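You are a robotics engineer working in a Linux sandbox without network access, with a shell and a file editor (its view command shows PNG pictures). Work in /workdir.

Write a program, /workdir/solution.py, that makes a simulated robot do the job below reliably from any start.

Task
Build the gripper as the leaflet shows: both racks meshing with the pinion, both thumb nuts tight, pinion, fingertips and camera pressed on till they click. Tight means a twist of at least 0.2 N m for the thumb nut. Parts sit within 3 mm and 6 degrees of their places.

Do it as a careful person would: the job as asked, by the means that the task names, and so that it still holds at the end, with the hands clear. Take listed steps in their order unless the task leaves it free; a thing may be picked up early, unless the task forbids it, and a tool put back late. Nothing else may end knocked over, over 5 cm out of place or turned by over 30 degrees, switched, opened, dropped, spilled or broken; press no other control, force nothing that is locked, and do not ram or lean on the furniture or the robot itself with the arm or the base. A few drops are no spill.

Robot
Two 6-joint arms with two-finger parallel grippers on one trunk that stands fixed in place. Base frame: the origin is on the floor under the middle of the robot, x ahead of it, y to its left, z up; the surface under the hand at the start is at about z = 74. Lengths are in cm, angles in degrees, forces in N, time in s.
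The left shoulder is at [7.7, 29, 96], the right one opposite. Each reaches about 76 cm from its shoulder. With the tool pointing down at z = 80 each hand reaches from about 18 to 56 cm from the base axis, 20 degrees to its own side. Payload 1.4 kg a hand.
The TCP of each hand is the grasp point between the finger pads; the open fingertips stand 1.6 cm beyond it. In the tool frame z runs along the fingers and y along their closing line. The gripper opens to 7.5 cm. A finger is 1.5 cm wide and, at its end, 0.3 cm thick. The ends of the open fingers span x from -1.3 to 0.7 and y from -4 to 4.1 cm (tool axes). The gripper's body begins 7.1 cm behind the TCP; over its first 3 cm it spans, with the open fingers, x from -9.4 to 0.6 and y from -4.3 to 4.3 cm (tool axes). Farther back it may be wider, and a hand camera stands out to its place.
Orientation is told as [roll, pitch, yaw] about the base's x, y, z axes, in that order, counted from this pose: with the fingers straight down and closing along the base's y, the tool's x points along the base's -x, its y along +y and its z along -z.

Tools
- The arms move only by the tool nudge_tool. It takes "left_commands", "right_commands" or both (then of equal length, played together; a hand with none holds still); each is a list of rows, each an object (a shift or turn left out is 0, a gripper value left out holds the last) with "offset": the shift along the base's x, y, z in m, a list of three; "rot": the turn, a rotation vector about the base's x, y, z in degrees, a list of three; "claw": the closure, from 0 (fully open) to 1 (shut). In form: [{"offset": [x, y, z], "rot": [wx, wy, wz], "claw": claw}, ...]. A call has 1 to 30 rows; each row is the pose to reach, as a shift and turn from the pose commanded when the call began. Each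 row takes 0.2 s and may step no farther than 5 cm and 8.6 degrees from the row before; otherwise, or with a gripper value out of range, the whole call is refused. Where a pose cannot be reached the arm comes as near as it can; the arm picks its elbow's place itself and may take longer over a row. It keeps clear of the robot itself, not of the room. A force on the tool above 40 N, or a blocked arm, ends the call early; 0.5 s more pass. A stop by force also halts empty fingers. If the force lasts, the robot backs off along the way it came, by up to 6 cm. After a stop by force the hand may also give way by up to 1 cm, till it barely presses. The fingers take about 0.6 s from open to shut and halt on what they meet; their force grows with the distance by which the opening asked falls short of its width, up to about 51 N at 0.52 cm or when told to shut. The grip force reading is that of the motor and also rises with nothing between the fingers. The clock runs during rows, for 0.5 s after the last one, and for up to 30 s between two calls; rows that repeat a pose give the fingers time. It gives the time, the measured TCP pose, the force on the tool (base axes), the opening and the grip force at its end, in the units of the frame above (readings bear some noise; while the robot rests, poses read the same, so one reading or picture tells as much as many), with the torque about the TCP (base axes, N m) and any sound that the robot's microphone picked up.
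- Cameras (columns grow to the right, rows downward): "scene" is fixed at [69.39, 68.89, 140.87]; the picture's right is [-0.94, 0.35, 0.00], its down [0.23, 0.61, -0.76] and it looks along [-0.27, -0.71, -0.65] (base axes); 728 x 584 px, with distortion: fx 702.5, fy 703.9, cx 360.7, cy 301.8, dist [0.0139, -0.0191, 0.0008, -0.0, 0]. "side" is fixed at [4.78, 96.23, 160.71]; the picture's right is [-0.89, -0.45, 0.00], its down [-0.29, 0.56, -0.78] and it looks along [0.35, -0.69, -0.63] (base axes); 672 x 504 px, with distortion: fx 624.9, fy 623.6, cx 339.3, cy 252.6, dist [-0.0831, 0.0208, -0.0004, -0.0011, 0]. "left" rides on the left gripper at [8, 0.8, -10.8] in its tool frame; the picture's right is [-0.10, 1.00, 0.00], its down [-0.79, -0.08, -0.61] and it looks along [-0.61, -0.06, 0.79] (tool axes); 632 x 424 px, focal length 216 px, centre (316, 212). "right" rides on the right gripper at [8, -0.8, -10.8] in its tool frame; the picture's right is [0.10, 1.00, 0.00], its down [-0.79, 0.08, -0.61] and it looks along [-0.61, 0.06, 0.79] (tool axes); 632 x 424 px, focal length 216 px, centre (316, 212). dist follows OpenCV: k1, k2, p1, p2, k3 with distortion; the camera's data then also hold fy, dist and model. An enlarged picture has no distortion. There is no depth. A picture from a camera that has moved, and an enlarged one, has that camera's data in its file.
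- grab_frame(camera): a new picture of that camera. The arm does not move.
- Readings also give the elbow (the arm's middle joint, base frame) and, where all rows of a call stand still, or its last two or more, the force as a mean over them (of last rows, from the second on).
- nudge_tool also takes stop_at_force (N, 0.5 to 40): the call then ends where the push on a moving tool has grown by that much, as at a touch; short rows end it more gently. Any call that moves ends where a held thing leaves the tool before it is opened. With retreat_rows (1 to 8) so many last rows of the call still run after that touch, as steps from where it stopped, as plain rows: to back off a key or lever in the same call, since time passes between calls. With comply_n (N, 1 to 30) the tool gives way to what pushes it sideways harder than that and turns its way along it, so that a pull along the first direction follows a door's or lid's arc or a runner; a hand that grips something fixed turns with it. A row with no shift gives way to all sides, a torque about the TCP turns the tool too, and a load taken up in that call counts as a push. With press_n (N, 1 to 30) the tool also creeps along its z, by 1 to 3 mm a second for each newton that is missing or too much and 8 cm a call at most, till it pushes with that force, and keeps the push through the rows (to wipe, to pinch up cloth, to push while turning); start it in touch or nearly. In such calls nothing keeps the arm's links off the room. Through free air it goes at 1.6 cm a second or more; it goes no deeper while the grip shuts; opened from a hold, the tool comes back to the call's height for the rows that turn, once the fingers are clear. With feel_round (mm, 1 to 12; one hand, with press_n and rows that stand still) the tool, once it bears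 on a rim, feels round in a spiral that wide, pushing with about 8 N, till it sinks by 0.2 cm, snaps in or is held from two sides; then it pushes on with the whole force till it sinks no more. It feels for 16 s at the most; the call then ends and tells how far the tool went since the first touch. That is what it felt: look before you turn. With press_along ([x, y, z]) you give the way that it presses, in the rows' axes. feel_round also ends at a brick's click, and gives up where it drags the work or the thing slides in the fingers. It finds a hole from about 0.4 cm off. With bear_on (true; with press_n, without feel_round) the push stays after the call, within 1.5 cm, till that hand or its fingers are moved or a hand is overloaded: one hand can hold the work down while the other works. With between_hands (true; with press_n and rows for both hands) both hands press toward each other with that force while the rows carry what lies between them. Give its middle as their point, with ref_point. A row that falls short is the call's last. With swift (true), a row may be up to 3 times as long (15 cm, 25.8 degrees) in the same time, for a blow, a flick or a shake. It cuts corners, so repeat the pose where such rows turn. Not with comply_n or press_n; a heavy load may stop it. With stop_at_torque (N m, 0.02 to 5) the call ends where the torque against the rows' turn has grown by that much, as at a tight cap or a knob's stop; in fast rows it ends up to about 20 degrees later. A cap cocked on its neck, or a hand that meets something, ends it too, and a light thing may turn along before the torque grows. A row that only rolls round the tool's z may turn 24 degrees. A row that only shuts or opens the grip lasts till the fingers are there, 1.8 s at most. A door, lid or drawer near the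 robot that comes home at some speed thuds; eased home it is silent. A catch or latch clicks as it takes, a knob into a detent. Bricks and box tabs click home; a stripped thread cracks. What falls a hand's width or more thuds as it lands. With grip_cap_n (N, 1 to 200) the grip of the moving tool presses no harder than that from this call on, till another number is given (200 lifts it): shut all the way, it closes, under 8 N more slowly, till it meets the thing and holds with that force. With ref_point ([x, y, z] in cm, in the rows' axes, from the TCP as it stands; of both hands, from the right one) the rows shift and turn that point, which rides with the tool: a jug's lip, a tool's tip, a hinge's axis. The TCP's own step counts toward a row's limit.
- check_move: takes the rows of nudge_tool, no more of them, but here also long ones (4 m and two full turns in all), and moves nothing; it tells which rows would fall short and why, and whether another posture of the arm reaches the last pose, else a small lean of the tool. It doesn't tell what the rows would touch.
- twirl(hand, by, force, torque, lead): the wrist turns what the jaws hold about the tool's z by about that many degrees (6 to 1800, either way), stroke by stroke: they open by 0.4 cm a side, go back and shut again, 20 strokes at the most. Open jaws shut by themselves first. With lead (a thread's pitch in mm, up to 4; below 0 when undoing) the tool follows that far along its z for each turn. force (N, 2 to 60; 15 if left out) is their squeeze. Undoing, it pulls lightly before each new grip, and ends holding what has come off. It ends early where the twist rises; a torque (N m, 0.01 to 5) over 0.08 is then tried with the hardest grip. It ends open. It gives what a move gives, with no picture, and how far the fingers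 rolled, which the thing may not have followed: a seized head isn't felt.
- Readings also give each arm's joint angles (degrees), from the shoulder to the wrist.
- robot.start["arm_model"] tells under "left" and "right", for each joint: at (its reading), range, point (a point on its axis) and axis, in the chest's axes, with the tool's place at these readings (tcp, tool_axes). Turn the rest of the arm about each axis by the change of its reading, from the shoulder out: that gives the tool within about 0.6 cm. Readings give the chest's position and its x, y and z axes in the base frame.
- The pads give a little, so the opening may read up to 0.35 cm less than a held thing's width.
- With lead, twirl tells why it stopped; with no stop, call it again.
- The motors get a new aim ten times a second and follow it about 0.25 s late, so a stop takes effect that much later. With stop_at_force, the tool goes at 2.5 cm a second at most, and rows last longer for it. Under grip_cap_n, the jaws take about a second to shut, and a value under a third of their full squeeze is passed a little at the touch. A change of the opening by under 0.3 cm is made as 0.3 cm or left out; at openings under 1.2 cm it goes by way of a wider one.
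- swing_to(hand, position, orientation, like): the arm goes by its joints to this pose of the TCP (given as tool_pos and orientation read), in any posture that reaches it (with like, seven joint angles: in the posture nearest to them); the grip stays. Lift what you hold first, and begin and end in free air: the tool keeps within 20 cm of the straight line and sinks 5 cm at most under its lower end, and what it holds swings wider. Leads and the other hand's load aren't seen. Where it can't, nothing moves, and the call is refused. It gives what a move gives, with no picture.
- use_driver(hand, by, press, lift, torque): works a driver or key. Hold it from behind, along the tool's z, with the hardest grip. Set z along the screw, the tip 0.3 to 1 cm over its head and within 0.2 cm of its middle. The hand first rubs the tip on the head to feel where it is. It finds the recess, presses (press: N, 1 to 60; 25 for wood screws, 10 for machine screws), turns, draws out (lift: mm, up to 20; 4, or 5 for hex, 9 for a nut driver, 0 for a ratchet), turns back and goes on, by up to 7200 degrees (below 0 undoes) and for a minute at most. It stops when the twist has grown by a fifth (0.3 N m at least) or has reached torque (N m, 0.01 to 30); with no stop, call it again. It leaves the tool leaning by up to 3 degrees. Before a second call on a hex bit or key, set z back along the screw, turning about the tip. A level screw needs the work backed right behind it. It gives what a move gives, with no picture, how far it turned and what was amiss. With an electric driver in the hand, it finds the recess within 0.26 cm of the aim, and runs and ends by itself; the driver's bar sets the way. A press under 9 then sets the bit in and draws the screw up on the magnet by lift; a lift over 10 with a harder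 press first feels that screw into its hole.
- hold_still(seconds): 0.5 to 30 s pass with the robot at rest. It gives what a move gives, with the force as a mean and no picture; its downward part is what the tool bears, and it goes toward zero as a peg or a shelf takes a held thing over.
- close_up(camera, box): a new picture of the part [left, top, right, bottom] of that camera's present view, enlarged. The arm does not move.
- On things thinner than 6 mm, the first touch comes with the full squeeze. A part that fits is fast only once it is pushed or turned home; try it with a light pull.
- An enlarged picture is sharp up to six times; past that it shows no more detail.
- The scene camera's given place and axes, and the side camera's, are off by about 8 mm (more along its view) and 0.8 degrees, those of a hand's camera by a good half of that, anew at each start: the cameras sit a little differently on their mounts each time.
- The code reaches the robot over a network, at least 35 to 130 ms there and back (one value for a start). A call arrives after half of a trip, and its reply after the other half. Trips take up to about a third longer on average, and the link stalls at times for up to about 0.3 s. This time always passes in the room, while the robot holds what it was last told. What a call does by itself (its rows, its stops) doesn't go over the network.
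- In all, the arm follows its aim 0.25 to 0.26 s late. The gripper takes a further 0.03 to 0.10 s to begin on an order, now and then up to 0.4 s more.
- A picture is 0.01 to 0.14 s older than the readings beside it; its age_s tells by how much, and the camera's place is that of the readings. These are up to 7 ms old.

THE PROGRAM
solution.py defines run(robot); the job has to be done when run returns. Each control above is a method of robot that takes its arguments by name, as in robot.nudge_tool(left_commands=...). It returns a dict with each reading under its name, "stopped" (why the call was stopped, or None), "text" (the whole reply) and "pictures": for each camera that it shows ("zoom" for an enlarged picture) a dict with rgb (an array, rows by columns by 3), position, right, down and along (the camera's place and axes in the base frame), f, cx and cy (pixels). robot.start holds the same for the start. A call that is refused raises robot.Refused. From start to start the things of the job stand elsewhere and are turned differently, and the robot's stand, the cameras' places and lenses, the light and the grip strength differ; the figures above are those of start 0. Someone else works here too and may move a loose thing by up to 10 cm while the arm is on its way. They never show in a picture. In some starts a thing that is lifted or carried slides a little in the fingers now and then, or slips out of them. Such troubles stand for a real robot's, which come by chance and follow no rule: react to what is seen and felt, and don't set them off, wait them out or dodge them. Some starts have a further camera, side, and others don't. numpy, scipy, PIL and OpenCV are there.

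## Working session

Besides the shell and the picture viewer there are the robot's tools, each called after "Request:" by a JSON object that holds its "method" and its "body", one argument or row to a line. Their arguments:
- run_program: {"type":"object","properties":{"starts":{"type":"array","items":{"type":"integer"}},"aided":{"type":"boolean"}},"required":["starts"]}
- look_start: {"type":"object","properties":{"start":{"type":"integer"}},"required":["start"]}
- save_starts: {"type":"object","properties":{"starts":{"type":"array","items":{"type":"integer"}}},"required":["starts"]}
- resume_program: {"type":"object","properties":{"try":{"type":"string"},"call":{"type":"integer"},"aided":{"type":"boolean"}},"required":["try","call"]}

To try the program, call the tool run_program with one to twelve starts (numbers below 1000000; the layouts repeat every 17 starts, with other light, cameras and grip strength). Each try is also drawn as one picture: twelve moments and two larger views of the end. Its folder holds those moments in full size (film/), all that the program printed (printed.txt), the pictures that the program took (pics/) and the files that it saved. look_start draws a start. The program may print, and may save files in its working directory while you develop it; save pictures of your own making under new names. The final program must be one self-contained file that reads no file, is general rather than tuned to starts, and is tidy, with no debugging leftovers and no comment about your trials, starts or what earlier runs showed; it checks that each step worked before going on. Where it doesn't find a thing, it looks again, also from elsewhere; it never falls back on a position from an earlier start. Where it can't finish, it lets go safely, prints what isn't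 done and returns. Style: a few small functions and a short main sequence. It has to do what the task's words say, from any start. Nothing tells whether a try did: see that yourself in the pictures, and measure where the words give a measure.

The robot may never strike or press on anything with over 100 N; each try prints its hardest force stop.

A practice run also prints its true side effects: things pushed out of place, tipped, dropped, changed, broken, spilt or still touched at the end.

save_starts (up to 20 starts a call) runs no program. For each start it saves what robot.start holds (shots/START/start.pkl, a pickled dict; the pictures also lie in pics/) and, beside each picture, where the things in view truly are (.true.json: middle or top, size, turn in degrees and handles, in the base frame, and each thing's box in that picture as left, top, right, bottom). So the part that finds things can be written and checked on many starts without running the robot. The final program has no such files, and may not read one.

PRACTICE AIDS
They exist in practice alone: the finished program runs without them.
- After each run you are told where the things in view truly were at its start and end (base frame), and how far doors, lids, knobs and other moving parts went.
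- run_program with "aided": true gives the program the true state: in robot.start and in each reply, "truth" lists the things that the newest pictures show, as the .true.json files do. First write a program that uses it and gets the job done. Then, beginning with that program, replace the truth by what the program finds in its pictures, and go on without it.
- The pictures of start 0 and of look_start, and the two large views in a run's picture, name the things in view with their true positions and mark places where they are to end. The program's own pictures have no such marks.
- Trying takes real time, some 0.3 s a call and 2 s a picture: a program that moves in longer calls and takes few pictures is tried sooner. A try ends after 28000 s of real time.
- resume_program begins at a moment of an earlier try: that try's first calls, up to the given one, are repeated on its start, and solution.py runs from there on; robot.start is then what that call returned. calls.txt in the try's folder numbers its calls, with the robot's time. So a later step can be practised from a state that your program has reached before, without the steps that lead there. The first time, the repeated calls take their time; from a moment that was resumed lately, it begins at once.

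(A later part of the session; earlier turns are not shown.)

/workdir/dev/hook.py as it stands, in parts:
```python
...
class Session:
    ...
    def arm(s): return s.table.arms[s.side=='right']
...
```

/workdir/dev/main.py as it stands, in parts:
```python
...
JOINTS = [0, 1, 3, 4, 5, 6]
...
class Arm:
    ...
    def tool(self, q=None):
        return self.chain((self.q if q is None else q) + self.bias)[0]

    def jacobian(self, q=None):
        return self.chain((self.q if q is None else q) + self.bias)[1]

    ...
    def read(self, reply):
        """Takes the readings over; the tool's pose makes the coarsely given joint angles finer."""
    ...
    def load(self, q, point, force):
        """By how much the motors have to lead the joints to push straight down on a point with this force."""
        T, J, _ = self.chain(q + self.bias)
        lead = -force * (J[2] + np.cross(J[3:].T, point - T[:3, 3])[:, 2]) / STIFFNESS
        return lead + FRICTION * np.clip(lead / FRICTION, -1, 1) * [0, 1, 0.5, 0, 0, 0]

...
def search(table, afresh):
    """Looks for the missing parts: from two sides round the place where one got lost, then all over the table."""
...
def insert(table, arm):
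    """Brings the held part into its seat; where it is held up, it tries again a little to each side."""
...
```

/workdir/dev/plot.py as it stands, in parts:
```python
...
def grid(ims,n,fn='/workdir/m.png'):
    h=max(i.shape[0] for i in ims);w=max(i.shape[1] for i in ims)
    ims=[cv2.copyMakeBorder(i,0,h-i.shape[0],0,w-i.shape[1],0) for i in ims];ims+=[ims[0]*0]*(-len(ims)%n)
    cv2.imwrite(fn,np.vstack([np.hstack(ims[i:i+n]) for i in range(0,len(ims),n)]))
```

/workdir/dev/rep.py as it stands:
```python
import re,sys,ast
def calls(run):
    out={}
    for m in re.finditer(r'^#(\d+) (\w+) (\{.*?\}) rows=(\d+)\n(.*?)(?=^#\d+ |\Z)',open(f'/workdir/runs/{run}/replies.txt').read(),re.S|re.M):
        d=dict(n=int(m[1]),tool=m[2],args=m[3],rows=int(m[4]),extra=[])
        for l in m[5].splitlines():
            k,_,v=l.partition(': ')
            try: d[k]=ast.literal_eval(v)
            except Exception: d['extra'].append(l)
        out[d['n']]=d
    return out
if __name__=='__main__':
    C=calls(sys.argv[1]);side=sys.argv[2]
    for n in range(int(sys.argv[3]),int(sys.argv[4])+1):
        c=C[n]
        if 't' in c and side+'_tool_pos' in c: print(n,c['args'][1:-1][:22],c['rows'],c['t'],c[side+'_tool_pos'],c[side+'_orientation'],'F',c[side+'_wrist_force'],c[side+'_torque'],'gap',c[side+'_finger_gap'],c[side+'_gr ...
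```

```bash
cd /workdir; awk '/^STEP 7 /{f=1} f' runs/037_start29/log.txt | grep -v "^body\|^side\|^held 1\|^line_up [1-5]" | cut -c1-150 | head -75
```

```text
STEP 7 call 539 t None real 687 cpu 94
== spacer left 1 w 1.4 at [62. 40. 75.] lean -21 -20
pick 0.59 [7.5 -0.3 -1.2 0.1 0.0 0.0]
pick 0.13 [3.7 -1.7 0.1 0.0 0.0 -0.0]
TROUBLE the spacer is not where it was call 545 t None
identify [62.1 40.5 74.8] 2.72 [('spacer', 3.8), ('spacer', 1.7)]
== spacer left 1 w 1.4 at [62. 40. 75.] lean 20 20
pick 0.0 [19.9 -6.6 0.0 0.0 -0.0 0.0]
TROUBLE the spacer is not where it was call 557 t None
#558 stopped: stopped in row 1 (left hand): the force on the tool passed its limit at 40 N (the readings are from after the stop); the commanded pose 
TROUBLE the left arm was stopped: stopped in row 1 (left hand): the force on the tool passed its limit at 40 N (the readings are from after the stop);
identify [62.3 40.3 74.8] 3.16 [('spacer', 3.9), ('spacer', 1.9)]
== spacer left 1 w 1.4 at [62. 40. 75.] lean 30 30
pick 0.76 [2.7 -1.8 -3.9 -0.4 -0.1 -0.0]
pick 0.75 [-0.1 -1.9 -0.4 -0.2 -0.1 0.0]
settled [-3.4 -2.0 -4.2 0.1 1.0 -0.0]
held 0 0.33 0.85 [-2.1 0.1 -1.6 -0.5 2.0 0.2] gap -0.21
held 0 0.89 0.89 [-0.0 0.0 0.1 -0.1 -0.0 0.0] gap -0.21
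helper 60 60 12 -4.08 -4.26
line_up 0 beside 1.45 tilt 5.27 gap 3.01
line_up 6 beside 0.17 tilt 3.86 gap 1.1
sink [4.1 3.0 43.3 -0.3 1.4 1.0]
line_up 0 beside 0.51 tilt 1.49 gap 0.03
line_up 6 beside 0.39 tilt 1.37 gap 0.98
sink [-0.3 1.2 41.6 -8.9 9.1 0.9]
line_up 0 beside 0.09 tilt 12.62 gap -0.14
line_up 6 beside 0.13 tilt 8.97 gap 1.64
sink [4.4 2.5 43.3 -0.6 1.4 0.8]
line_up 0 beside 0.56 tilt 1.55 gap 0.03
line_up 6 beside 0.13 tilt 8.77 gap 1.71
sink [2.5 2.6 43.4 -0.3 1.6 1.0]
line_up 0 beside 0.33 tilt 1.68 gap 0.04
line_up 6 beside 0.11 tilt 12.77 gap 2.23
sink [4.7 3.3 43.3 -0.4 1.6 0.9]
line_up 0 beside 0.59 tilt 1.73 gap 0.03
line_up 6 beside 0.09 tilt 14.24 gap 2.31
sink [5.0 1.6 43.4 -0.8 1.5 1.0]
line_up 0 beside 0.53 tilt 1.68 gap 0.04
line_up 6 beside 0.4 tilt 1.25 gap 1.18
sink [1.1 2.8 42.6 -9.1 9.1 1.1]
TROUBLE the spacer does not go home call 981 t None
held 0 0.77 0.77 [-0.4 -0.1 1.2 -0.1 1.1 0.1] gap -0.21
put [2.4 5.0 0.9 1.0 -0.5 -0.2]
identify [32.  15.6 74.8] 2.57 [('spacer', 3.6), ('spacer', 2.0)]
== spacer left 1 w 1.4 at [33. 16. 75.] lean 1 0
pick 0.78 [-9.6 -4.1 -2.3 -0.2 0.8 0.0]
pick 0.75 [-0.5 -0.8 -0.3 -0.1 0.2 0.0]
settled [-1.9 -3.0 -3.7 -1.4 0.3 0.1]
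held 0 0.27 0.81 [-3.1 0.1 -1.2 -0.7 -1.1 -0.1] gap -0.17
held 0 0.83 0.83 [-0.0 0.0 -0.0 -0.0 -0.0 -0.1] gap -0.17
helper 105 70 9 -3.66 -3.66
line_up 0 beside 1.12 tilt 5.91 gap 3.09
line_up 6 beside 0.47 tilt 2.67 gap 1.09
sink [3.4 5.3 43.7 3.1 1.1 0.0]
line_up 0 beside 0.65 tilt 3.52 gap 0.07
line_up 6 beside 0.52 tilt 2.79 gap 1.12
sink [1.9 6.7 43.8 3.2 0.9 -0.1]
line_up 0 beside 0.71 tilt 3.56 gap 0.08
line_up 6 beside 0.33 tilt 2.74 gap 1.25
sink [2.0 5.7 43.9 5.4 4.7 -0.5]
line_up 0 beside 0.66 tilt 7.46 gap 0.09
line_up 6 beside 0.55 tilt 2.67 gap 1.05
sink [2.2 6.7 43.8 3.3 1.4 -0.1]
line_up 0 beside 0.68 tilt 3.85 gap 0.08
line_up 6 beside 0.5 tilt 2.7 gap 1.17
sink [3.1 6.8 43.9 3.3 1.1 -0.3]
line_up 0 beside 0.83 tilt 3.79 gap 0.09
line_up 6 beside 0.48 tilt 2.71 gap 0.97
sink [3.5 6.7 43.6 3.6 1.3 -0.3]
line_up 0 beside 0.77 tilt 4.11 gap 0.06
line_up 6 beside 0.55 tilt 2.86 gap 1.1
sink [1.7 7.5 44.3 3.6 1.3 0.2]
TROUBLE the spacer does not go home call 1290 t None
held 0 0.8 0.8 [-0.1 -0.0 0.3 0.0 0.1 -0.0] gap -0.2
put [1.3 1.2 1.7 -0.4 -0.9 0.3]
```

```bash
cd /workdir; awk '/^STEP 12 /{f=1} /^STEP 13 /{f=0} f' runs/037_start25/log.txt | grep -v "^body\|^side\|^held 1\|^line_up [1-5]\|^refit" | cut -c1-150 | head -48
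```

```text
STEP 12 call 1201 t None real 1895 cpu 158
== finger right 1 w 1.29 at [ 31. -17.  77.] lean 10 10
pick 0.67 [-1.1 -3.1 -2.0 0.0 0.1 0.0]
pick 0.64 [-0.1 -0.6 -0.3 -0.3 -0.1 -0.2]
settled [0.1 1.2 -0.2 0.0 -0.3 0.1]
held 0 0.66 0.66 [0.3 0.1 1.6 0.0 2.0 -0.4] gap -0.07
held 0 0.71 0.71 [-0.2 -0.2 0.2 0.3 -0.3 0.3] gap -0.07
helper 240 70 12 -4.3 -4.32
line_up 0 beside 0.88 tilt 3.86 gap 2.77
line_up 6 beside 0.35 tilt 0.98 gap 0.39
sink [-0.9 -1.0 11.6 1.7 -0.1 -0.0]
line_up 0 beside 0.08 tilt 1.91 gap -0.19
line_up 6 beside 0.4 tilt 0.85 gap 0.92
sink [-2.2 0.4 12.7 1.1 1.9 0.3]
line_up 0 beside 0.26 tilt 2.15 gap -0.08
line_up 6 beside 0.69 tilt 1.51 gap 1.03
sink [0.5 -3.2 13.5 -0.6 0.9 -0.0]
line_up 0 beside 0.32 tilt 1.11 gap -0.0
line_up 6 beside 0.42 tilt 1.03 gap 0.93
sink [-2.9 0.1 13.0 0.9 1.7 0.2]
line_up 0 beside 0.27 tilt 1.87 gap -0.05
line_up 6 beside 0.48 tilt 0.97 gap 0.83
sink [-1.2 -6.0 13.4 -0.5 1.1 -0.2]
line_up 0 beside 0.56 tilt 1.2 gap -0.01
sink [-0.7 -1.3 11.0 0.4 1.3 0.1]
line_up 0 beside 0.08 tilt 1.3 gap -0.25
line_up 6 beside 0.45 tilt 1.51 gap -0.01
sink [-1.7 -4.5 13.4 0.3 1.5 0.1]
TROUBLE the finger does not go home call 1458 t None
held 0 0.68 0.68 [-0.4 -0.0 1.5 0.2 0.6 -0.2] gap -0.11
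put [-2.0 -4.8 -0.3 -0.6 0.5 -0.1]
identify [25.8  2.5 74.8] 3.64 [('finger', 11.0), ('finger', 11.0)]
== finger left 1 w 1.29 at [26.  2. 77.] lean -1 -1
pick 0.72 [-0.2 -0.2 -2.3 -0.2 -0.2 0.5]
pick 0.7 [0.6 -0.5 -1.0 -0.0 -0.0 -0.1]
settled [0.1 -1.0 2.5 0.3 0.3 -0.4]
held 0 0.73 0.73 [-0.7 0.0 -1.3 0.5 -0.8 0.5] gap -0.07
held 0 0.75 0.75 [-0.0 -0.0 0.2 -0.0 0.1 -0.0] gap -0.07
helper 45 70 4 -3.64 -4.15
line_up 0 beside 0.63 tilt 3.19 gap 2.51
line_up 6 beside 0.46 tilt 2.61 gap -1.16
sink [-0.4 0.1 6.2 0.4 0.1 -0.0]
sink [-0.3 0.1 0.8 0.3 -0.3 0.2]
TRUE (2.28 -0.82 foot 6.2 top 12.2 yaw -180 tilt 0) (-2.29 0.95 foot 6.2 top 12.2 yaw 1 tilt 0) body [38.8, 7.8, 77.8] 20.0
```

```bash
cd /workdir; awk '/^STEP 7 /{f=1} f' runs/037_start29/log.txt | grep "^line_up\|^sink" | cut -c1-150 | head -26; ls runs/037_start29/7*; python3 dev/rep.py 037_start29 left 588 660 | cut -c1-150;  sed -n '/^#640 /,/^#641 /p' runs/037_start29/replies.txt | grep "left_joint"
```

```text
line_up 0 beside 1.45 tilt 5.27 gap 3.01
line_up 1 beside 0.39 tilt 1.23 gap 0.95
line_up 2 beside 0.14 tilt 5.35 gap 1.31
line_up 3 beside 0.2 tilt 0.99 gap 1.12
line_up 4 beside 0.09 tilt 10.34 gap 1.8
line_up 5 beside 0.29 tilt 1.16 gap 0.99
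line_up 6 beside 0.17 tilt 3.86 gap 1.1
sink [4.1 3.0 43.3 -0.3 1.4 1.0]
line_up 0 beside 0.51 tilt 1.49 gap 0.03
line_up 1 beside 0.49 tilt 1.61 gap 0.93
line_up 2 beside 0.22 tilt 1.56 gap 0.95
line_up 3 beside 0.09 tilt 10.39 gap 1.76
line_up 4 beside 0.14 tilt 1.58 gap 1.0
line_up 5 beside 0.09 tilt 3.94 gap 1.12
line_up 6 beside 0.39 tilt 1.37 gap 0.98
sink [-0.3 1.2 41.6 -8.9 9.1 0.9]
line_up 0 beside 0.09 tilt 12.62 gap -0.14
line_up 1 beside 0.42 tilt 2.3 gap 1.09
line_up 2 beside 0.14 tilt 11.71 gap 2.1
line_up 3 beside 0.13 tilt 1.57 gap 1.08
line_up 4 beside 0.15 tilt 11.71 gap 1.95
line_up 5 beside 0.29 tilt 1.26 gap 1.13
line_up 6 beside 0.13 tilt 8.97 gap 1.64
sink [4.4 2.5 43.3 -0.6 1.4 0.8]
line_up 0 beside 0.56 tilt 1.55 gap 0.03
line_up 1 beside 0.43 tilt 1.87 gap 1.06
runs/037_start29/7begin_539.pkl
runs/037_start29/7hover_1029.pkl
runs/037_start29/7hover_1380.pkl
runs/037_start29/7hover_597.pkl
588  6 794.7 [63.95, 38.9, 78.37] [2.2, -35.1, -30.6] F [-9.5, -2.1, 0.3] [0.04, 0.01, 0.01] gap 3.17 0.0 
589  4 796.0 [64.33, 39.0, 78.5] [3.0, -35.7, -31.1] F [-6.3, -2.5, 0.3] [0.06, -0.01, 0.0] gap 3.17 0.0 
590  4 797.4 [63.98, 38.98, 78.05] [2.0, -34.9, -30.5] F [-0.3, 0.8, 0.2] [0.07, 0.06, 0.0] gap 3.17 0.1 
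591  4 798.7 [64.05, 38.89, 78.08] [2.1, -35.0, -30.6] F [0.7, 0.0, 0.2] [0.05, 0.08, -0.01] gap 3.17 0.2 
592  4 800.1 [63.97, 38.88, 77.71] [2.1, -35.0, -30.6] F [-6.1, -1.3, 0.7] [0.04, 0.01, 0.0] gap 3.17 0.1 
593  4 801.5 [64.2, 38.91, 78.04] [2.6, -35.4, -30.9] F [-9.0, -2.4, 0.3] [0.05, -0.05, 0.01] gap 3.17 0.0 
594  2 802.4 [64.41, 39.08, 78.3] [2.9, -35.8, -31.0] F [-8.7, -2.3, -1.7] [0.14, -0.01, 0.02] gap 1.19 50.9 
595  6 804.2 [64.68, 39.16, 81.89] [3.6, -37.0, -31.2] F [0.7, 0.2, -2.2] [0.08, -0.04, 0.06] gap 1.19 51.4 
597  24 809.9 [30.92, 4.66, 88.96] [-2.5, -38.6, -52.8] F [0.5, -0.2, -1.7] [0.04, 0.05, -0.04] gap 1.19 50.8 
600  30 817.3 [30.96, 4.65, 88.99] [-2.6, -38.7, -52.8] F [-1.0, 1.5, -1.0] [0.07, 0.0, 0.03] gap 1.19 51.0 
601  12 820.2 [30.96, 4.64, 89.0] [-2.6, -38.7, -52.8] F [-1.8, 1.5, -1.5] [0.01, 0.04, -0.03] gap 1.19 51.3 
605  6 822.9 [31.4, 4.38, 86.93] [-2.0, -37.8, -52.4] F [0.0, 0.9, 0.5] [0.1, 0.06, 0.0] gap 1.19 51.4 
609  2 824.5 [31.47, 4.12, 87.16] [-3.5, -38.8, -52.1] F [0.4, -3.1, -1.9] [-0.04, 0.02, 0.04] gap 1.19 50.9 
610  2 825.4 [31.56, 4.26, 87.17] [-4.3, -38.8, -51.5] F [1.4, -2.6, -1.4] [0.02, -0.06, 0.08] gap 1.19 51.2 
611  2 826.4 [31.48, 4.29, 87.2] [-6.0, -38.9, -50.7] F [1.9, -2.2, -1.3] [0.01, 0.05, 0.02] gap 1.19 51.3 
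612  2 827.3 [31.57, 4.33, 87.27] [-6.7, -39.2, -50.3] F [1.8, -2.3, -2.1] [0.05, 0.03, 0.06] gap 1.19 51.4 
613  2 828.3 [31.59, 4.29, 87.32] [-7.6, -39.5, -49.9] F [1.3, -3.0, -1.3] [0.03, 0.02, 0.06] gap 1.19 50.7 
617  4 830.5 [31.49, 4.12, 87.12] [-2.5, -38.6, -52.4] F [-0.3, 0.4, -0.7] [-0.06, -0.02, -0.01] gap 1.19 51.1 
621  2 832.3 [31.33, 4.18, 87.13] [-3.9, -38.5, -51.9] F [1.3, -2.0, -2.4] [0.04, 0.03, 0.01] gap 1.19 50.8 
622  2 833.2 [31.49, 4.29, 87.16] [-4.5, -38.7, -51.3] F [1.0, -1.9, -1.8] [0.05, 0.01, 0.04] gap 1.19 51.0 
623  2 834.2 [31.49, 4.28, 87.25] [-5.7, -39.0, -50.9] F [1.3, -2.5, -1.8] [0.02, 0.03, 0.06] gap 1.19 51.4 
624  2 835.2 [31.66, 4.4, 87.28] [-6.5, -39.2, -50.3] F [0.8, -1.6, -1.8] [0.04, 0.01, 0.05] gap 1.19 50.9 
625  2 836.1 [31.68, 4.47, 87.33] [-7.8, -39.4, -49.5] F [1.8, -2.3, -2.6] [0.01, 0.03, 0.02] gap 1.19 50.8 
626  2 837.1 [31.7, 4.45, 87.42] [-9.0, -39.7, -49.0] F [1.8, -2.8, -2.2] [0.01, 0.03, 0.04] gap 1.19 51.2 
627  2 838.1 [31.81, 4.56, 87.48] [-9.8, -39.9, -48.4] F [0.8, -1.4, -2.6] [0.03, 0.0, 0.03] gap 1.19 51.0 
628  2 839.0 [31.82, 4.58, 87.55] [-11.1, -40.1, -47.8] F [0.1, -1.8, -2.3] [-0.03, 0.06, 0.02] gap 1.19 50.4 
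629  2 840.0 [31.95, 4.67, 87.66] [-12.0, -40.5, -47.1] F [0.7, -1.6, -1.4] [0.07, -0.01, 0.05] gap 1.19 50.6 
630  2 840.9 [31.97, 4.63, 87.74] [-13.4, -40.8, -46.5] F [1.1, -2.9, -1.7] [0.02, 0.0, 0.04] gap 1.19 50.8 
634  5 843.2 [31.55, 4.23, 86.98] [-2.7, -38.3, -52.2] F [-1.5, 1.4, -1.4] [-0.09, 0.0, 0.01] gap 1.19 51.1 
638  2 845.0 [31.33, 4.12, 87.02] [-4.4, -38.5, -51.8] F [0.2, -0.5, -2.1] [-0.01, 0.03, 0.01] gap 1.19 51.5 
639  2 846.0 [31.53, 4.33, 87.08] [-4.4, -38.5, -51.4] F [0.4, -0.3, -1.9] [0.0, 0.0, 0.05] gap 1.19 50.5 
640  2 847.0 [31.43, 4.23, 87.13] [-6.0, -38.8, -50.8] F [0.7, -3.4, -1.7] [0.01, 0.04, 0.02] gap 1.19 50.5 
644  4 849.1 [31.56, 4.26, 87.05] [-2.7, -38.2, -52.2] F [-0.7, 0.1, -1.0] [-0.03, 0.02, 0.07] gap 1.19 50.3 
648  6 851.7 [31.59, 4.7, 85.94] [-3.5, -36.6, -51.2] F [-1.9, 0.1, 1.1] [0.04, 0.06, 0.09] gap 1.19 51.1 
652  5 854.4 [32.11, 4.6, 88.01] [-3.7, -38.7, -50.9] F [0.3, -2.2, -0.1] [0.03, -0.04, 0.13] gap 1.19 51.0 
653  5 855.9 [31.45, 4.51, 86.89] [-2.9, -37.8, -52.0] F [-0.9, 0.1, -0.5] [0.0, 0.04, 0.04] gap 1.19 51.1 
657  4 858.1 [31.84, 4.6, 88.0] [-3.1, -39.4, -51.5] F [-0.3, -0.9, -0.4] [0.03, -0.05, 0.09] gap 1.19 51.3 
658  5 859.7 [31.35, 4.3, 86.92] [-2.7, -37.7, -52.5] F [-0.7, 0.7, -0.7] [0.01, 0.04, 0.06] gap 1.19 51.2 
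left_joint angles: [40.7, 4.1, 0.0, 132.6, 5.9, 77.8, -8.1]
```

```bash
cd /workdir; python3 - <<'E'
import sys;sys.path.insert(0,'dev')
from rep import calls
C=calls('037_start29')
for n in [605,609,610,611,612,613,617,621,622,623,624,625,626]: print(n,C[n]['left_joint angles'],C[n]['left_tool_pos'])
from hook import *
from main import *
n,tb,side=pickle.load(open('runs/037_start29/7hover_597.pkl','rb'));arm=tb.arms[0];print(np.degrees(arm.bias))
arm.q=np.radians(C[605]['left_joint angles'])[JOINTS]
at=arm.tool()@arm.held.T;J=arm.jacobian();J[:3]+=np.cross(J[3:].T,at[:3,3]-arm.tool()[:3,3]).T;print(J.round(1));print(np.linalg.svd(J[np.ix_([0,1,2],[1,3,4])])[1])
E
```

```text
605 [42.5, 4.0, 0.0, 132.5, 6.4, 81.9, -7.9] [31.4, 4.38, 86.93]
609 [41.9, 3.9, 0.0, 132.6, 5.6, 80.2, -8.0] [31.47, 4.12, 87.16]
610 [41.3, 3.9, 0.0, 132.6, 5.7, 79.4, -8.0] [31.56, 4.26, 87.17]
611 [40.6, 3.9, 0.0, 132.6, 5.8, 77.7, -8.0] [31.48, 4.29, 87.2]
612 [40.1, 3.8, 0.0, 132.7, 5.6, 77.0, -8.1] [31.57, 4.33, 87.27]
613 [39.7, 3.8, 0.0, 132.7, 5.4, 76.0, -8.1] [31.59, 4.29, 87.32]
617 [42.4, 4.0, 0.0, 132.5, 5.7, 81.2, -7.9] [31.49, 4.12, 87.12]
621 [41.8, 3.9, 0.0, 132.6, 6.0, 79.9, -8.0] [31.33, 4.18, 87.13]
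622 [41.2, 3.9, 0.0, 132.6, 6.0, 79.2, -8.0] [31.49, 4.29, 87.16]
623 [40.7, 3.8, 0.0, 132.6, 5.8, 78.0, -8.1] [31.49, 4.28, 87.25]
624 [40.1, 3.8, 0.0, 132.7, 5.7, 77.2, -8.1] [31.66, 4.4, 87.28]
625 [39.3, 3.8, 0.0, 132.7, 5.6, 75.8, -8.1] [31.68, 4.47, 87.33]
626 [38.8, 3.7, 0.0, 132.8, 5.5, 74.5, -8.1] [31.7, 4.45, 87.42]
[-1.79  0.19  1.29  3.62  0.5  -3.75]
[[-23.5 -10.3 -30.2 -19.5  13.3  -4.5]
 [-25.1   8.8  26.   16.7  14.2  -3.3]
 [ -0.  -32.4 -30.4  -9.6  -1.3   0. ]
 [  0.    0.7   0.7   0.7   0.6  -0.3]
 [  0.    0.8   0.8   0.8  -0.6   0.4]
 [ -1.    0.    0.   -0.    0.5   0.8]]
[41.13 19.66 16.88]
```

```bash
cd /workdir; python3 dev/rep.py 037_start29 left 540 560 | cut -c1-210; python3 - <<'E'
import sys;sys.path.insert(0,'dev')
from rep import calls
C=calls('037_start29')
for n in range(540,560):
    if 'left_joint angles' in C[n]: print(n,C[n]['left_joint angles'])
import cv2,numpy as np,glob
from plot import grid
fs=sorted(glob.glob('runs/037_start29/pics/*.png'),key=lambda f:int(f.split('/')[-1].split('_')[0]))
import json
sel=[f for f in fs if 535<=int(f.split('/')[-1].split('_')[0])<=590]
print([(f.split('/')[-1],json.load(open(f[:-3]+'json'))['position']) for f in sel])
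grid([cv2.resize(cv2.imread(f),(316,212))[::-1,::-1] for f in sel[:12]],4,'m.png')
E
```

```text
540  30 697.9 [41.36, 7.63, 83.67] [-4.1, -2.4, 21.8] F [0.2, 0.8, -1.6] [0.07, -0.02, 0.0] gap 3.17 0.1 
541  2 698.8 [41.37, 7.63, 83.68] [-4.1, -2.4, 21.8] F [0.0, 1.0, -1.3] [0.05, -0.04, -0.02] gap 3.17 0.0 
542  29 705.4 [63.79, 37.8, 82.0] [7.4, 20.5, -101.8] F [0.3, -0.9, 1.0] [-0.1, 0.05, 0.02] gap 3.17 0.0 
544  6 707.3 [64.64, 37.76, 80.04] [7.8, 21.1, -102.0] F [-12.6, 0.5, 1.4] [-0.05, -0.03, -0.03] gap 3.17 0.1 
546  1 708.6 [64.24, 37.75, 79.23] [6.4, 20.8, -102.5] F [9.1, -1.3, -2.2] [-0.03, 0.08, 0.0] gap 3.17 0.0 
547  7 710.6 [63.68, 37.72, 82.67] [5.9, 20.8, -103.1] F [9.9, -0.7, -0.8] [0.05, 0.05, 0.01] gap 3.17 0.2 
548  1 711.3 [63.64, 37.7, 82.16] [5.6, 20.7, -103.2] F [12.1, -0.2, -1.2] [0.0, 0.08, -0.02] gap 3.17 0.0 
549  27 717.4 [22.2, 55.32, 98.96] [-1.2, -15.3, 61.4] F [1.2, 1.0, 1.9] [0.01, 0.04, -0.05] gap 3.17 0.1 
550  19 721.8 [58.18, 38.19, 91.73] [-2.0, -32.2, 2.0] F [-3.6, -1.7, -0.1] [-0.01, 0.05, 0.08] gap 3.17 0.0 
552  11 724.7 [57.76, 30.47, 87.52] [-6.9, -29.2, 53.8] F [-1.6, 0.2, -0.6] [-0.02, 0.0, -0.12] gap 3.17 0.1 
554  8 727.0 [60.86, 33.98, 92.28] [-7.5, -31.2, 54.9] F [1.8, 0.4, 0.9] [-0.01, 0.0, -0.05] gap 3.17 0.1 
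556  11 730.4 [65.14, 38.36, 83.97] [-1.7, -28.3, 16.5] F [-10.8, -2.5, 1.5] [0.03, -0.02, 0.06] gap 3.17 0.0 
558  1 732.4 [61.21, 37.81, 78.23] [0.0, -17.9, 15.9] F [3.2, 0.0, -0.5] [-0.02, 0.05, 0.03] gap 3.17 0.0 ['stopped in row 1 (left hand): the force on the too']
559  1 733.5 [61.36, 37.85, 77.76] [-0.1, -18.0, 15.9] F [12.8, 1.3, -1.1] [-0.03, 0.07, 0.04] gap 3.17 0.0 
560  7 735.5 [61.48, 37.87, 81.29] [-0.2, -19.1, 16.0] F [11.7, 1.5, -1.6] [0.02, 0.09, -0.01] gap 3.17 0.0 
540 [27.4, 39.7, 0.0, 83.7, 51.9, 89.1, 49.1]
541 [27.4, 39.7, 0.0, 83.7, 51.9, 89.1, 49.1]
542 [1.6, 71.5, 0.0, 35.1, 61.9, 108.6, -103.5]
544 [1.7, 76.1, 0.0, 30.6, 61.3, 109.0, -103.8]
546 [1.7, 77.1, 0.0, 30.2, 62.0, 109.0, -103.8]
547 [1.7, 72.9, 0.0, 30.7, 66.1, 109.0, -104.2]
548 [1.7, 73.1, 0.0, 31.4, 65.4, 109.0, -104.2]
549 [-58.0, 1.5, 0.0, 100.2, 63.0, 89.7, 3.2]
550 [-10.4, 39.4, 0.0, 68.8, 40.1, 83.5, -7.1]
552 [2.1, 42.9, 0.0, 71.1, 42.9, 109.5, 50.1]
554 [-1.5, 49.1, 0.0, 50.0, 55.0, 109.5, 46.7]
556 [-7.9, 72.4, 0.0, 24.0, 55.3, 92.4, 7.5]
558 [-8.0, 74.1, 0.0, 31.5, 56.7, 92.4, 7.5]
559 [-8.0, 74.9, 0.0, 30.9, 56.4, 92.4, 7.5]
[('537_zoom.png', [36.54, 26.79, 91.5]), ('539_zoom.png', [36.54, 26.67, 88.86]), ('543_zoom.png', [36.44, 26.56, 89.86]), ('546_zoom.png', [32.89, 5.94, 97.91]), ('547_zoom.png', [32.89, 5.94, 97.91]), ('550_zoom.png', [32.93, 5.93, 97.91]), ('551_zoom.png', [42.15, -14.08, 92.04]), ('552_zoom.png', [32.93, 5.93, 97.91]), ('554_zoom.png', [33.31, 5.99, 95.56]), ('555_zoom.png', [42.16, -14.07, 92.05]), ('556_zoom.png', [33.31, 5.99, 95.57]), ('562_zoom.png', [33.39, 5.79, 95.46]), ('563_zoom.png', [42.18, -14.06, 92.07]), ('564_zoom.png', [33.38, 5.79, 95.46]), ('567_zoom.png', [33.37, 5.76, 95.51]), ('568_zoom.png', [42.19, -14.05, 92.07]), ('569_zoom.png',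 [33.37, 5.76, 95.51]), ('571_zoom.png', [33.37, 5.75, 94.6]), ('572_zoom.png', [42.19, -14.05, 92.08]), ('573_zoom.png', [33.37, 5.75, 94.6]), ('575_zoom.png', [33.26, 5.67, 90.63]), ('576_zoom.png', [42.2, -14.04, 92.08]), ('577_zoom.png', [33.26, 5.67, 90.63]), ('580_zoom.png', [32.97, 5.91, 93.96]), ('581_zoom.png', [42.19, -14.03, 92.08]), ('582_zoom.png', [32.97, 5.91, 93.96]), ('587_zoom.png', [63.96, 41.47, 94.66]), ('589_zoom.png', [64.75, 41.35, 93.09])]
```

View /workdir/m.png

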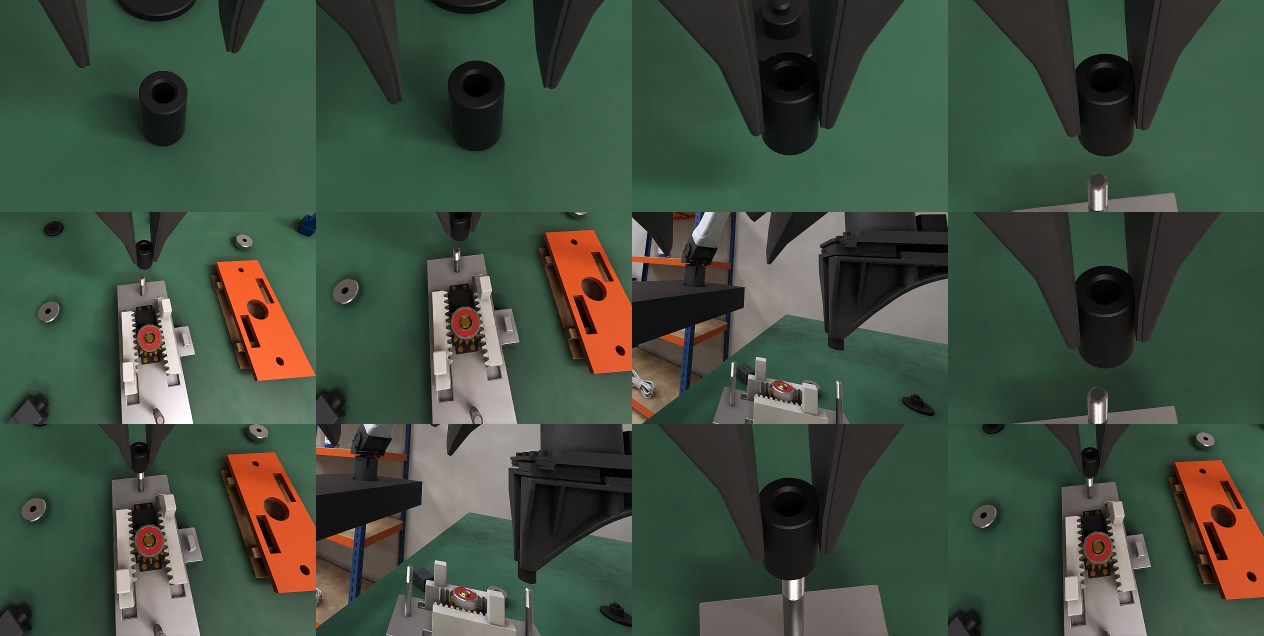

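```bash
cd /workdir; cat > dev/around.py <<'E'
import sys;from rep import calls
run,side,n=sys.argv[1],sys.argv[2],int(sys.argv[3]);C=calls(run);print(run)
for k in range(n-int(sys.argv[4]),n+1):
    c=C[k]
    if side+'_tool_pos' in c: print(' ',k,c['rows'],c[side+'_tool_pos'],c[side+'_orientation'],'q',[v for i,v in enumerate(c[side+'_joint angles']) if i!=2],'F',c[side+'_wrist_force'],'gap',c[side+'_finger_gap'],[e[:110] for e in c['extra'] if not e.startswith('stops so') and 'allow a turn' not in e] or '')
E
cd dev; python3 around.py 037_start26 left 1580 5; grep -B4 "call 1580" ../runs/037_start26/log.txt | cut -c1-120; python3 around.py 037_start28 right 1743 3; grep -B8 "call 1743" ../runs/037_start28/log.txt | cut -c1-120;  python3 around.py 037_start26 right 163 3; python3 around.py 037_start28 left 419 2; python3 around.py 037_start30 right 214 2; python3 around.py 037_start31 left 1049 2; python3 around.py 037_start30 left 471 3;  grep -B5 "call 471" ../runs/037_start30/log.txt | cut -c1-120; python3 around.py 037_start32 right 1290 3;  grep -B5 "call 1290" ../runs/037_start32/log.txt | cut -c1-120
```

```text
037_start26
  1575 7 [33.94, -1.53, 79.18] [2.6, 0.0, -58.6] q [50.3, 51.9, 72.9, 54.8, 92.5, -8.2] F [2.6, -2.2, -1.3] gap 4.12 
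  1576 30 [32.62, -0.83, 79.46] [-0.4, -50.4, -58.3] q [46.0, 24.0, 139.9, -33.6, 80.1, -7.9] F [0.5, -0.7, -1.6] gap 4.12 
  1578 6 [32.83, -0.65, 77.11] [-1.7, -50.1, -57.4] q [45.2, 29.6, 139.8, -38.6, 79.0, -7.9] F [-0.7, -1.4, -0.4] gap 4.12 
  1580 5 [32.7, -0.6, 75.98] [-2.2, -49.9, -57.2] q [45.1, 32.2, 139.8, -40.9, 78.6, -7.9] F [-0.6, 0.1, 0.3] gap 4.12 ['stopped in row 5 (left hand): the force on the tool passed its limit at 40 N (the readings are from after the ']
== tip left 2 w 2.28 at [34. -2. 75.] lean 50 -40
pick 0.76 [2.3 -0.6 0.9 -0.2 0.2 -0.2]
pick 0.66 [-0.1 0.4 -0.2 -0.1 0.1 -0.1]
#1580 stopped: stopped in row 5 (left hand): the force on the tool passed its limit at 40 N (the readings are from after
TROUBLE the left arm was stopped: stopped in row 5 (left hand): the force on the tool passed its limit at 40 N (the read
037_start28
  1740 2 [38.82, -28.06, 76.53] [0.6, -1.7, 88.3] q [10.0, 31.5, 117.3, 31.4, 88.2, -78.3] F [1.1, 1.0, 0.2] gap 2.09 
  1741 6 [38.6, -28.06, 80.0] [-0.4, -1.9, 88.3] q [10.0, 25.3, 117.0, 37.0, 88.2, -78.3] F [0.5, 0.4, 0.3] gap 2.09 
  1743 30 [36.66, 1.03, 83.16] [-0.1, 0.1, -21.2] q [40.3, 47.1, 72.3, 60.8, 90.0, 61.5] F [0.1, -0.3, 0.4] gap 2.09 ['stopped in row 30 (right hand): the force on the tool passed its limit at 40 N (the readings are from after th']
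held 0 0.57 0.57 [1.3 -0.4 -1.7 0.2 0.9 0.1] gap -0.11
put [-3.3 1.2 0.5 0.4 0.2 0.7]
== camera right 1 w 2.2 at [ 39. -28.  76.] lean 0 -1
pick 0.64 [1.6 -0.4 0.1 -0.0 0.1 0.9]
pick 0.63 [-0.0 0.4 -0.4 0.0 0.1 0.0]
settled [1.4 1.0 0.7 -0.2 0.1 -0.0]
held 0 0.53 0.53 [0.1 0.1 1.8 0.2 2.4 -0.2] gap -0.11
#1743 stopped: stopped in row 30 (right hand): the force on the tool passed its limit at 40 N (the readings are from aft
TROUBLE the right arm was stopped: stopped in row 30 (right hand): the force on the tool passed its limit at 40 N (the r
037_start26
  162 5 [33.65, 10.16, 83.54] [-1.1, 0.8, -37.5] q [50.0, 57.1, 53.2, 70.9, 89.3, 87.6] F [5.3, 6.1, 0.4] gap 1.91 ['right hand out of reach, approached as far as the arm can: row 1 (row 1: the arm would meet the other arm; sho']
037_start28
  418 5 [31.85, 0.14, 84.66] [0.7, -2.3, 55.2] q [43.8, 31.5, 94.8, 54.8, 92.2, 99.0] F [-0.5, -0.2, 1.5] gap 0.69 ['left hand out of reach, approached as far as the arm can: row 1 (row 1: the arm would meet the other arm; shor']
  419 0 [31.85, 0.14, 84.67] [0.7, -2.4, 55.2] q [43.8, 31.5, 94.8, 54.8, 92.2, 99.0] F [0.7, 0.8, 0.4] gap 0.69 
037_start30
  213 5 [32.99, -10.32, 82.86] [1.3, 0.0, 119.4] q [43.3, 25.0, 110.0, 46.4, 89.7, -76.1] F [-3.1, -3.5, 0.0] gap 1.92 ['right hand out of reach, approached as far as the arm can: row 3 (row 3: the arm would meet the other arm; sho']
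  214 0 [32.96, -10.3, 82.88] [1.4, 0.0, 119.5] q [43.3, 24.9, 110.0, 46.4, 89.7, -76.2] F [-0.6, -0.7, -0.6] gap 1.92 
037_start31
  1048 5 [36.76, -2.26, 85.63] [-0.8, 11.0, -138.3] q [55.9, 45.9, 71.4, 65.1, 100.8, -82.1] F [-3.9, 5.6, 0.5] gap 2.38 ['left hand out of reach, approached as far as the arm can: row 2 (row 2: the arm would meet the other arm; shor']
  1049 0 [36.64, -2.21, 85.49] [-1.2, 11.0, -138.4] q [56.0, 46.1, 71.4, 65.2, 100.8, -82.0] F [-2.9, 4.4, -2.1] gap 2.38 
037_start30
  468 4 [31.49, 30.66, 78.72] [2.4, -20.5, 85.2] q [2.4, 15.1, 135.0, 31.5, 110.6, 88.4] F [-0.2, 0.4, -0.1] gap 2.59 
  469 2 [31.48, 30.69, 78.73] [2.4, -20.5, 85.3] q [2.4, 15.1, 135.0, 31.5, 110.6, 88.4] F [-3.1, 0.2, 0.7] gap 0.7 
  470 6 [31.61, 30.62, 82.21] [1.5, -20.5, 85.5] q [2.5, 8.8, 132.5, 39.5, 110.5, 88.4] F [-1.4, -0.2, -0.1] gap 0.67 
== rack left 1 w 0.81 at [32. 29. 76.] lean 20 20
pick 0.77 [0.6 -4.7 -2.0 -0.0 -0.2 -0.5]
pick 0.79 [-0.1 -1.7 -0.2 0.0 -0.0 -0.3]
settled [-0.4 0.3 -0.2 0.0 -0.2 -0.0]
held 0 0.4 0.78 [-11.0 -0.1 17.0 0.1 -23.1 -0.4] gap -0.14
TROUBLE the left arm cannot reach call 471 t None
037_start32
  1290 30 [31.08, -2.42, 89.98] [3.4, -4.0, -4.8] q [43.0, 25.4, 91.3, 58.0, 90.7, 47.7] F [-0.2, 0.0, -0.1] gap 3.12 
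refit finger 1 0.65 [0.0 0.2 -0.9 0.5 0.1 0.6]
refit finger 2 0.67 [-0.0 0.6 -0.1 0.5 0.0 0.4]
TRUE (2.30 -0.77 foot 6.2 top 12.2 yaw -179 tilt 0) body [32.3, -5.6, 77.8] 83.0
STEP 12 call 1289 t None real 1949 cpu 159
== finger right 1 w 1.29 at [ 57. -22.  77.] lean 10 10
TROUBLE the right arm cannot reach call 1290 t 1985.6Traceback (most recent call last):
  File "/workdir/dev/around.py", line 4, in <module>
    c=C[k]
      ~^^^
KeyError: 163
```

```bash
cd /workdir; python3 - <<'E'
import re,glob
for f in sorted(glob.glob('runs/037_*/log.txt')):
    L=open(f).read().split('\n');seq=None;k=0;print(f.split('/')[1])
    last=None;prev=''
    for l in L:
        if l.startswith('== nut'): prev='nut'
        elif l.startswith('=='): prev=''
        m=re.findall(r'\((\S+) \S+ foot (\S+) top \S+ yaw (\S+) tilt',l)
        if l.startswith('TRUE') and prev=='nut':
            if seq: print('  ',' '.join(seq))
            k+=1;seq=[];tot=0;last=[float(y) for x,z,y in m if (float(x)>0)==(k==1)];last=last[0] if last else None
        if l.startswith('stroke') and seq is not None:
            c=[(float(z),float(y)) for x,z,y in m if (float(x)>0)==(k==1)]
            if not c: seq.append('?');continue
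            z,y=c[0];p=l.split()
            if last is not None: d=(last-y+90)%360-90;tot+=d
            else: d=0
            last=y;tz=re.search(r', (\S+)\]',l)[1]
            seq.append('%d'%d+(f"[{p[1]}:{float(p[2]):.0f}{'!' if p[3]=='True' else ''} {tz}]" if p[1]=='40' or p[3]=='True' or d<165 else '')+(f'(z{z})' if len(seq) in (0,) else ''))
            seq[-1]+='' ;seq_tot=tot;zz=z
        if l.startswith('STEP') and seq: print('  ',' '.join(seq),'= %d z%.1f'%(tot,zz));seq=None
E
```

```text
037_start25
   177(z6.7) 177 174 177 178 180 180 181 180 68[180:67! -0.16] 34[40:35 0.15] 175 173 119[180:117! -0.24] 2[40:0! -0.05] = 2175 z6.2
   155[180:178 0.08](z6.7) 146[180:178 0.08] 266 195 181 180 176 180 174 178 178 177 176 174[180:176! -0.27] 34[40:32 0.21] 39[180:36! -0.17] -1[40:-1! -0.06] -1[40:8! 0.03] 31[40:37 0.21] 0[180:4! -0.32] -1[40:-3! 0.02] = 2637 z6.2
037_start26
   0[180:178 0.16](z6.8) 141[180:179 0.1] 137[180:179 0.11] 179 181 140[180:178 0.09] -76[180:179 0.07] 193 179 179 178 174 174 176 172 43[180:42! -0.23] 24[40:35 0.12] 0[180:5! -0.31] 31[40:32 0.19] 0[180:5! -0.27] 33[40:30 0.21] 0[180:1! -0.35] 31[40:30 0.2] 32[40:31 0.29] 22[40:31 0.27] 24[40:26! -0.1] -1[40:-0! 0.01] = 2366 z6.2
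   179(z6.7) 175 175 173 176 178 180 181 131[180:129! -0.23] 24[40:27 0.25] 94[180:93! -0.14] 31[40:34 0.1] 130[180:130! -0.15] 36[40:36 0.15] 178 65[180:65! -0.22] 36[40:35 0.09] 31[180:30! -0.16] 33[40:35 0.15] 98[180:98! -0.25] 31[40:30 0.24] 2[180:1! -0.17] 32[40:33 0.3] 1[40:-0! 0.07] = 2370 z6.1
037_start27
   179(z6.7) 180 177 176 173 176 173 176 177 178 169 175 62[180:66! -0.15] 8[40:16! 0.03] 37[40:37 0.18] 2[180:3! -0.15] 31[40:30 0.27] -1[180:-1! -0.18] 32[40:29 0.32] 26[180:24! -0.15] -1[40:-1! 0.06] = 2305 z6.2
   161[180:179 0.13](z6.7) 37[180:179 0.11] 170 179 177 178 181 179 180 179 178 154[180:178 0.08] 180 41[180:40! -0.22] 5[40:12! 0.01] = 2179 z6.2
037_start28
   179(z6.7) 175 170 175 174 181 175 173 163[180:178 0.08] 174 172 172 88[180:90! -0.21] 6[40:5! -0.04] = 2177 z6.2
   178(z6.7) 171 171 175 173 174 172 174 178 175 175 174 172 1[180:3! -0.17] 32[40:33 0.24] 3[180:2! -0.21] 29[40:31 0.27] -2[180:3! -0.18] 29[40:32 0.29] -1[180:-0! -0.21] 18[40:18! 0.07] -3[40:2! -0.12] = 2368 z6.1
037_start29
037_start30
   0[180:179 0.05](z6.8) -3[180:179 0.1] 177 177 173 172 170 175 176 171 174 172 176 176 87[180:91! -0.23] 24[40:35 0.18] 99[180:106! -0.22] -1[40:-2! -0.04] = 2295 z6.2
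   1[180:176 0.09](z6.8) 12[180:176 0.09] 44[180:177 0.11] 179 2[180:178 0.09] -36[180:179 0.1] 131[180:178 0.08] 177 111[180:178 0.05] -4[180:179 0.05] 206 181 179 182 178 180 168 49[180:55! -0.2] 33[40:34 0.15] 88[180:93! -0.15] 33[40:35 0.16] 154[180:158! -0.22] 10[40:13! -0.04] -1[40:4! 0.06] -1[40:1! 0.06] 1[40:17! -0.01] -1[40:1! 0.04] 0[40:0! -0.01] 0[40:-0! 0.05] -1[40:1! 0.03] 1[40:0! 0.08] -1[40:1! 0.04] 3[40:18! 0.06] -1[40:1! -0.02] -2[40:1! 0.04] = 2255 z6.2
037_start31
   180(z6.7) 180 180 178 180 180 178 181 178 179 175 178 21[180:20! -0.21] 5[40:5! 0.01] 3[40:3! 0.02] 2[40:2! -0.03] 0[40:1! 0.0] 1[40:1! 0.0] 0[40:0! 0.02] 1[40:0! 0.0] = 2180 z6.2
   181(z6.7) 163[180:178 0.09] 147[180:179 0.06] 152[180:178 0.08] 150[180:178 0.09] 178 178 176 177 54[180:61! -0.12] 36[40:36 0.06] 177 176 172 86[180:86! -0.13] 34[40:34 0.1] 39[180:39! -0.18] 34[40:34 0.28] -2[180:1! -0.25] -1[40:-1! -0.11] -1[40:-0! 0.05] 1[40:1! -0.06] -2[40:0! 0.05] 0[40:0! 0.05] = 2305 z6.2
037_start32
   179(z6.7) 176 175 177 174 177 177 179 179 179 140[180:141! -0.13] 35[40:35 0.11] 101[180:99! -0.08] 35[40:36 0.1] 65[180:64! -0.17] 23[40:34 0.3] 3[180:4! -0.2] 34[40:33 0.17] 33[40:33 0.19] -1[40:-2! 0.03] = 2240 z6.2
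   154[180:179 0.12](z6.7) 28[180:180 0.1] 95[180:178 0.08] 171 176 111[180:178 0.07] 167 176 179 179 176 178 178 172 32[180:39! -0.24] 8[40:23! -0.05] 1[40:0! 0.03] 0[40:-0! 0.05] 0[40:0! 0.01] 0[40:1! 0.0] = 2181 z6.2
```

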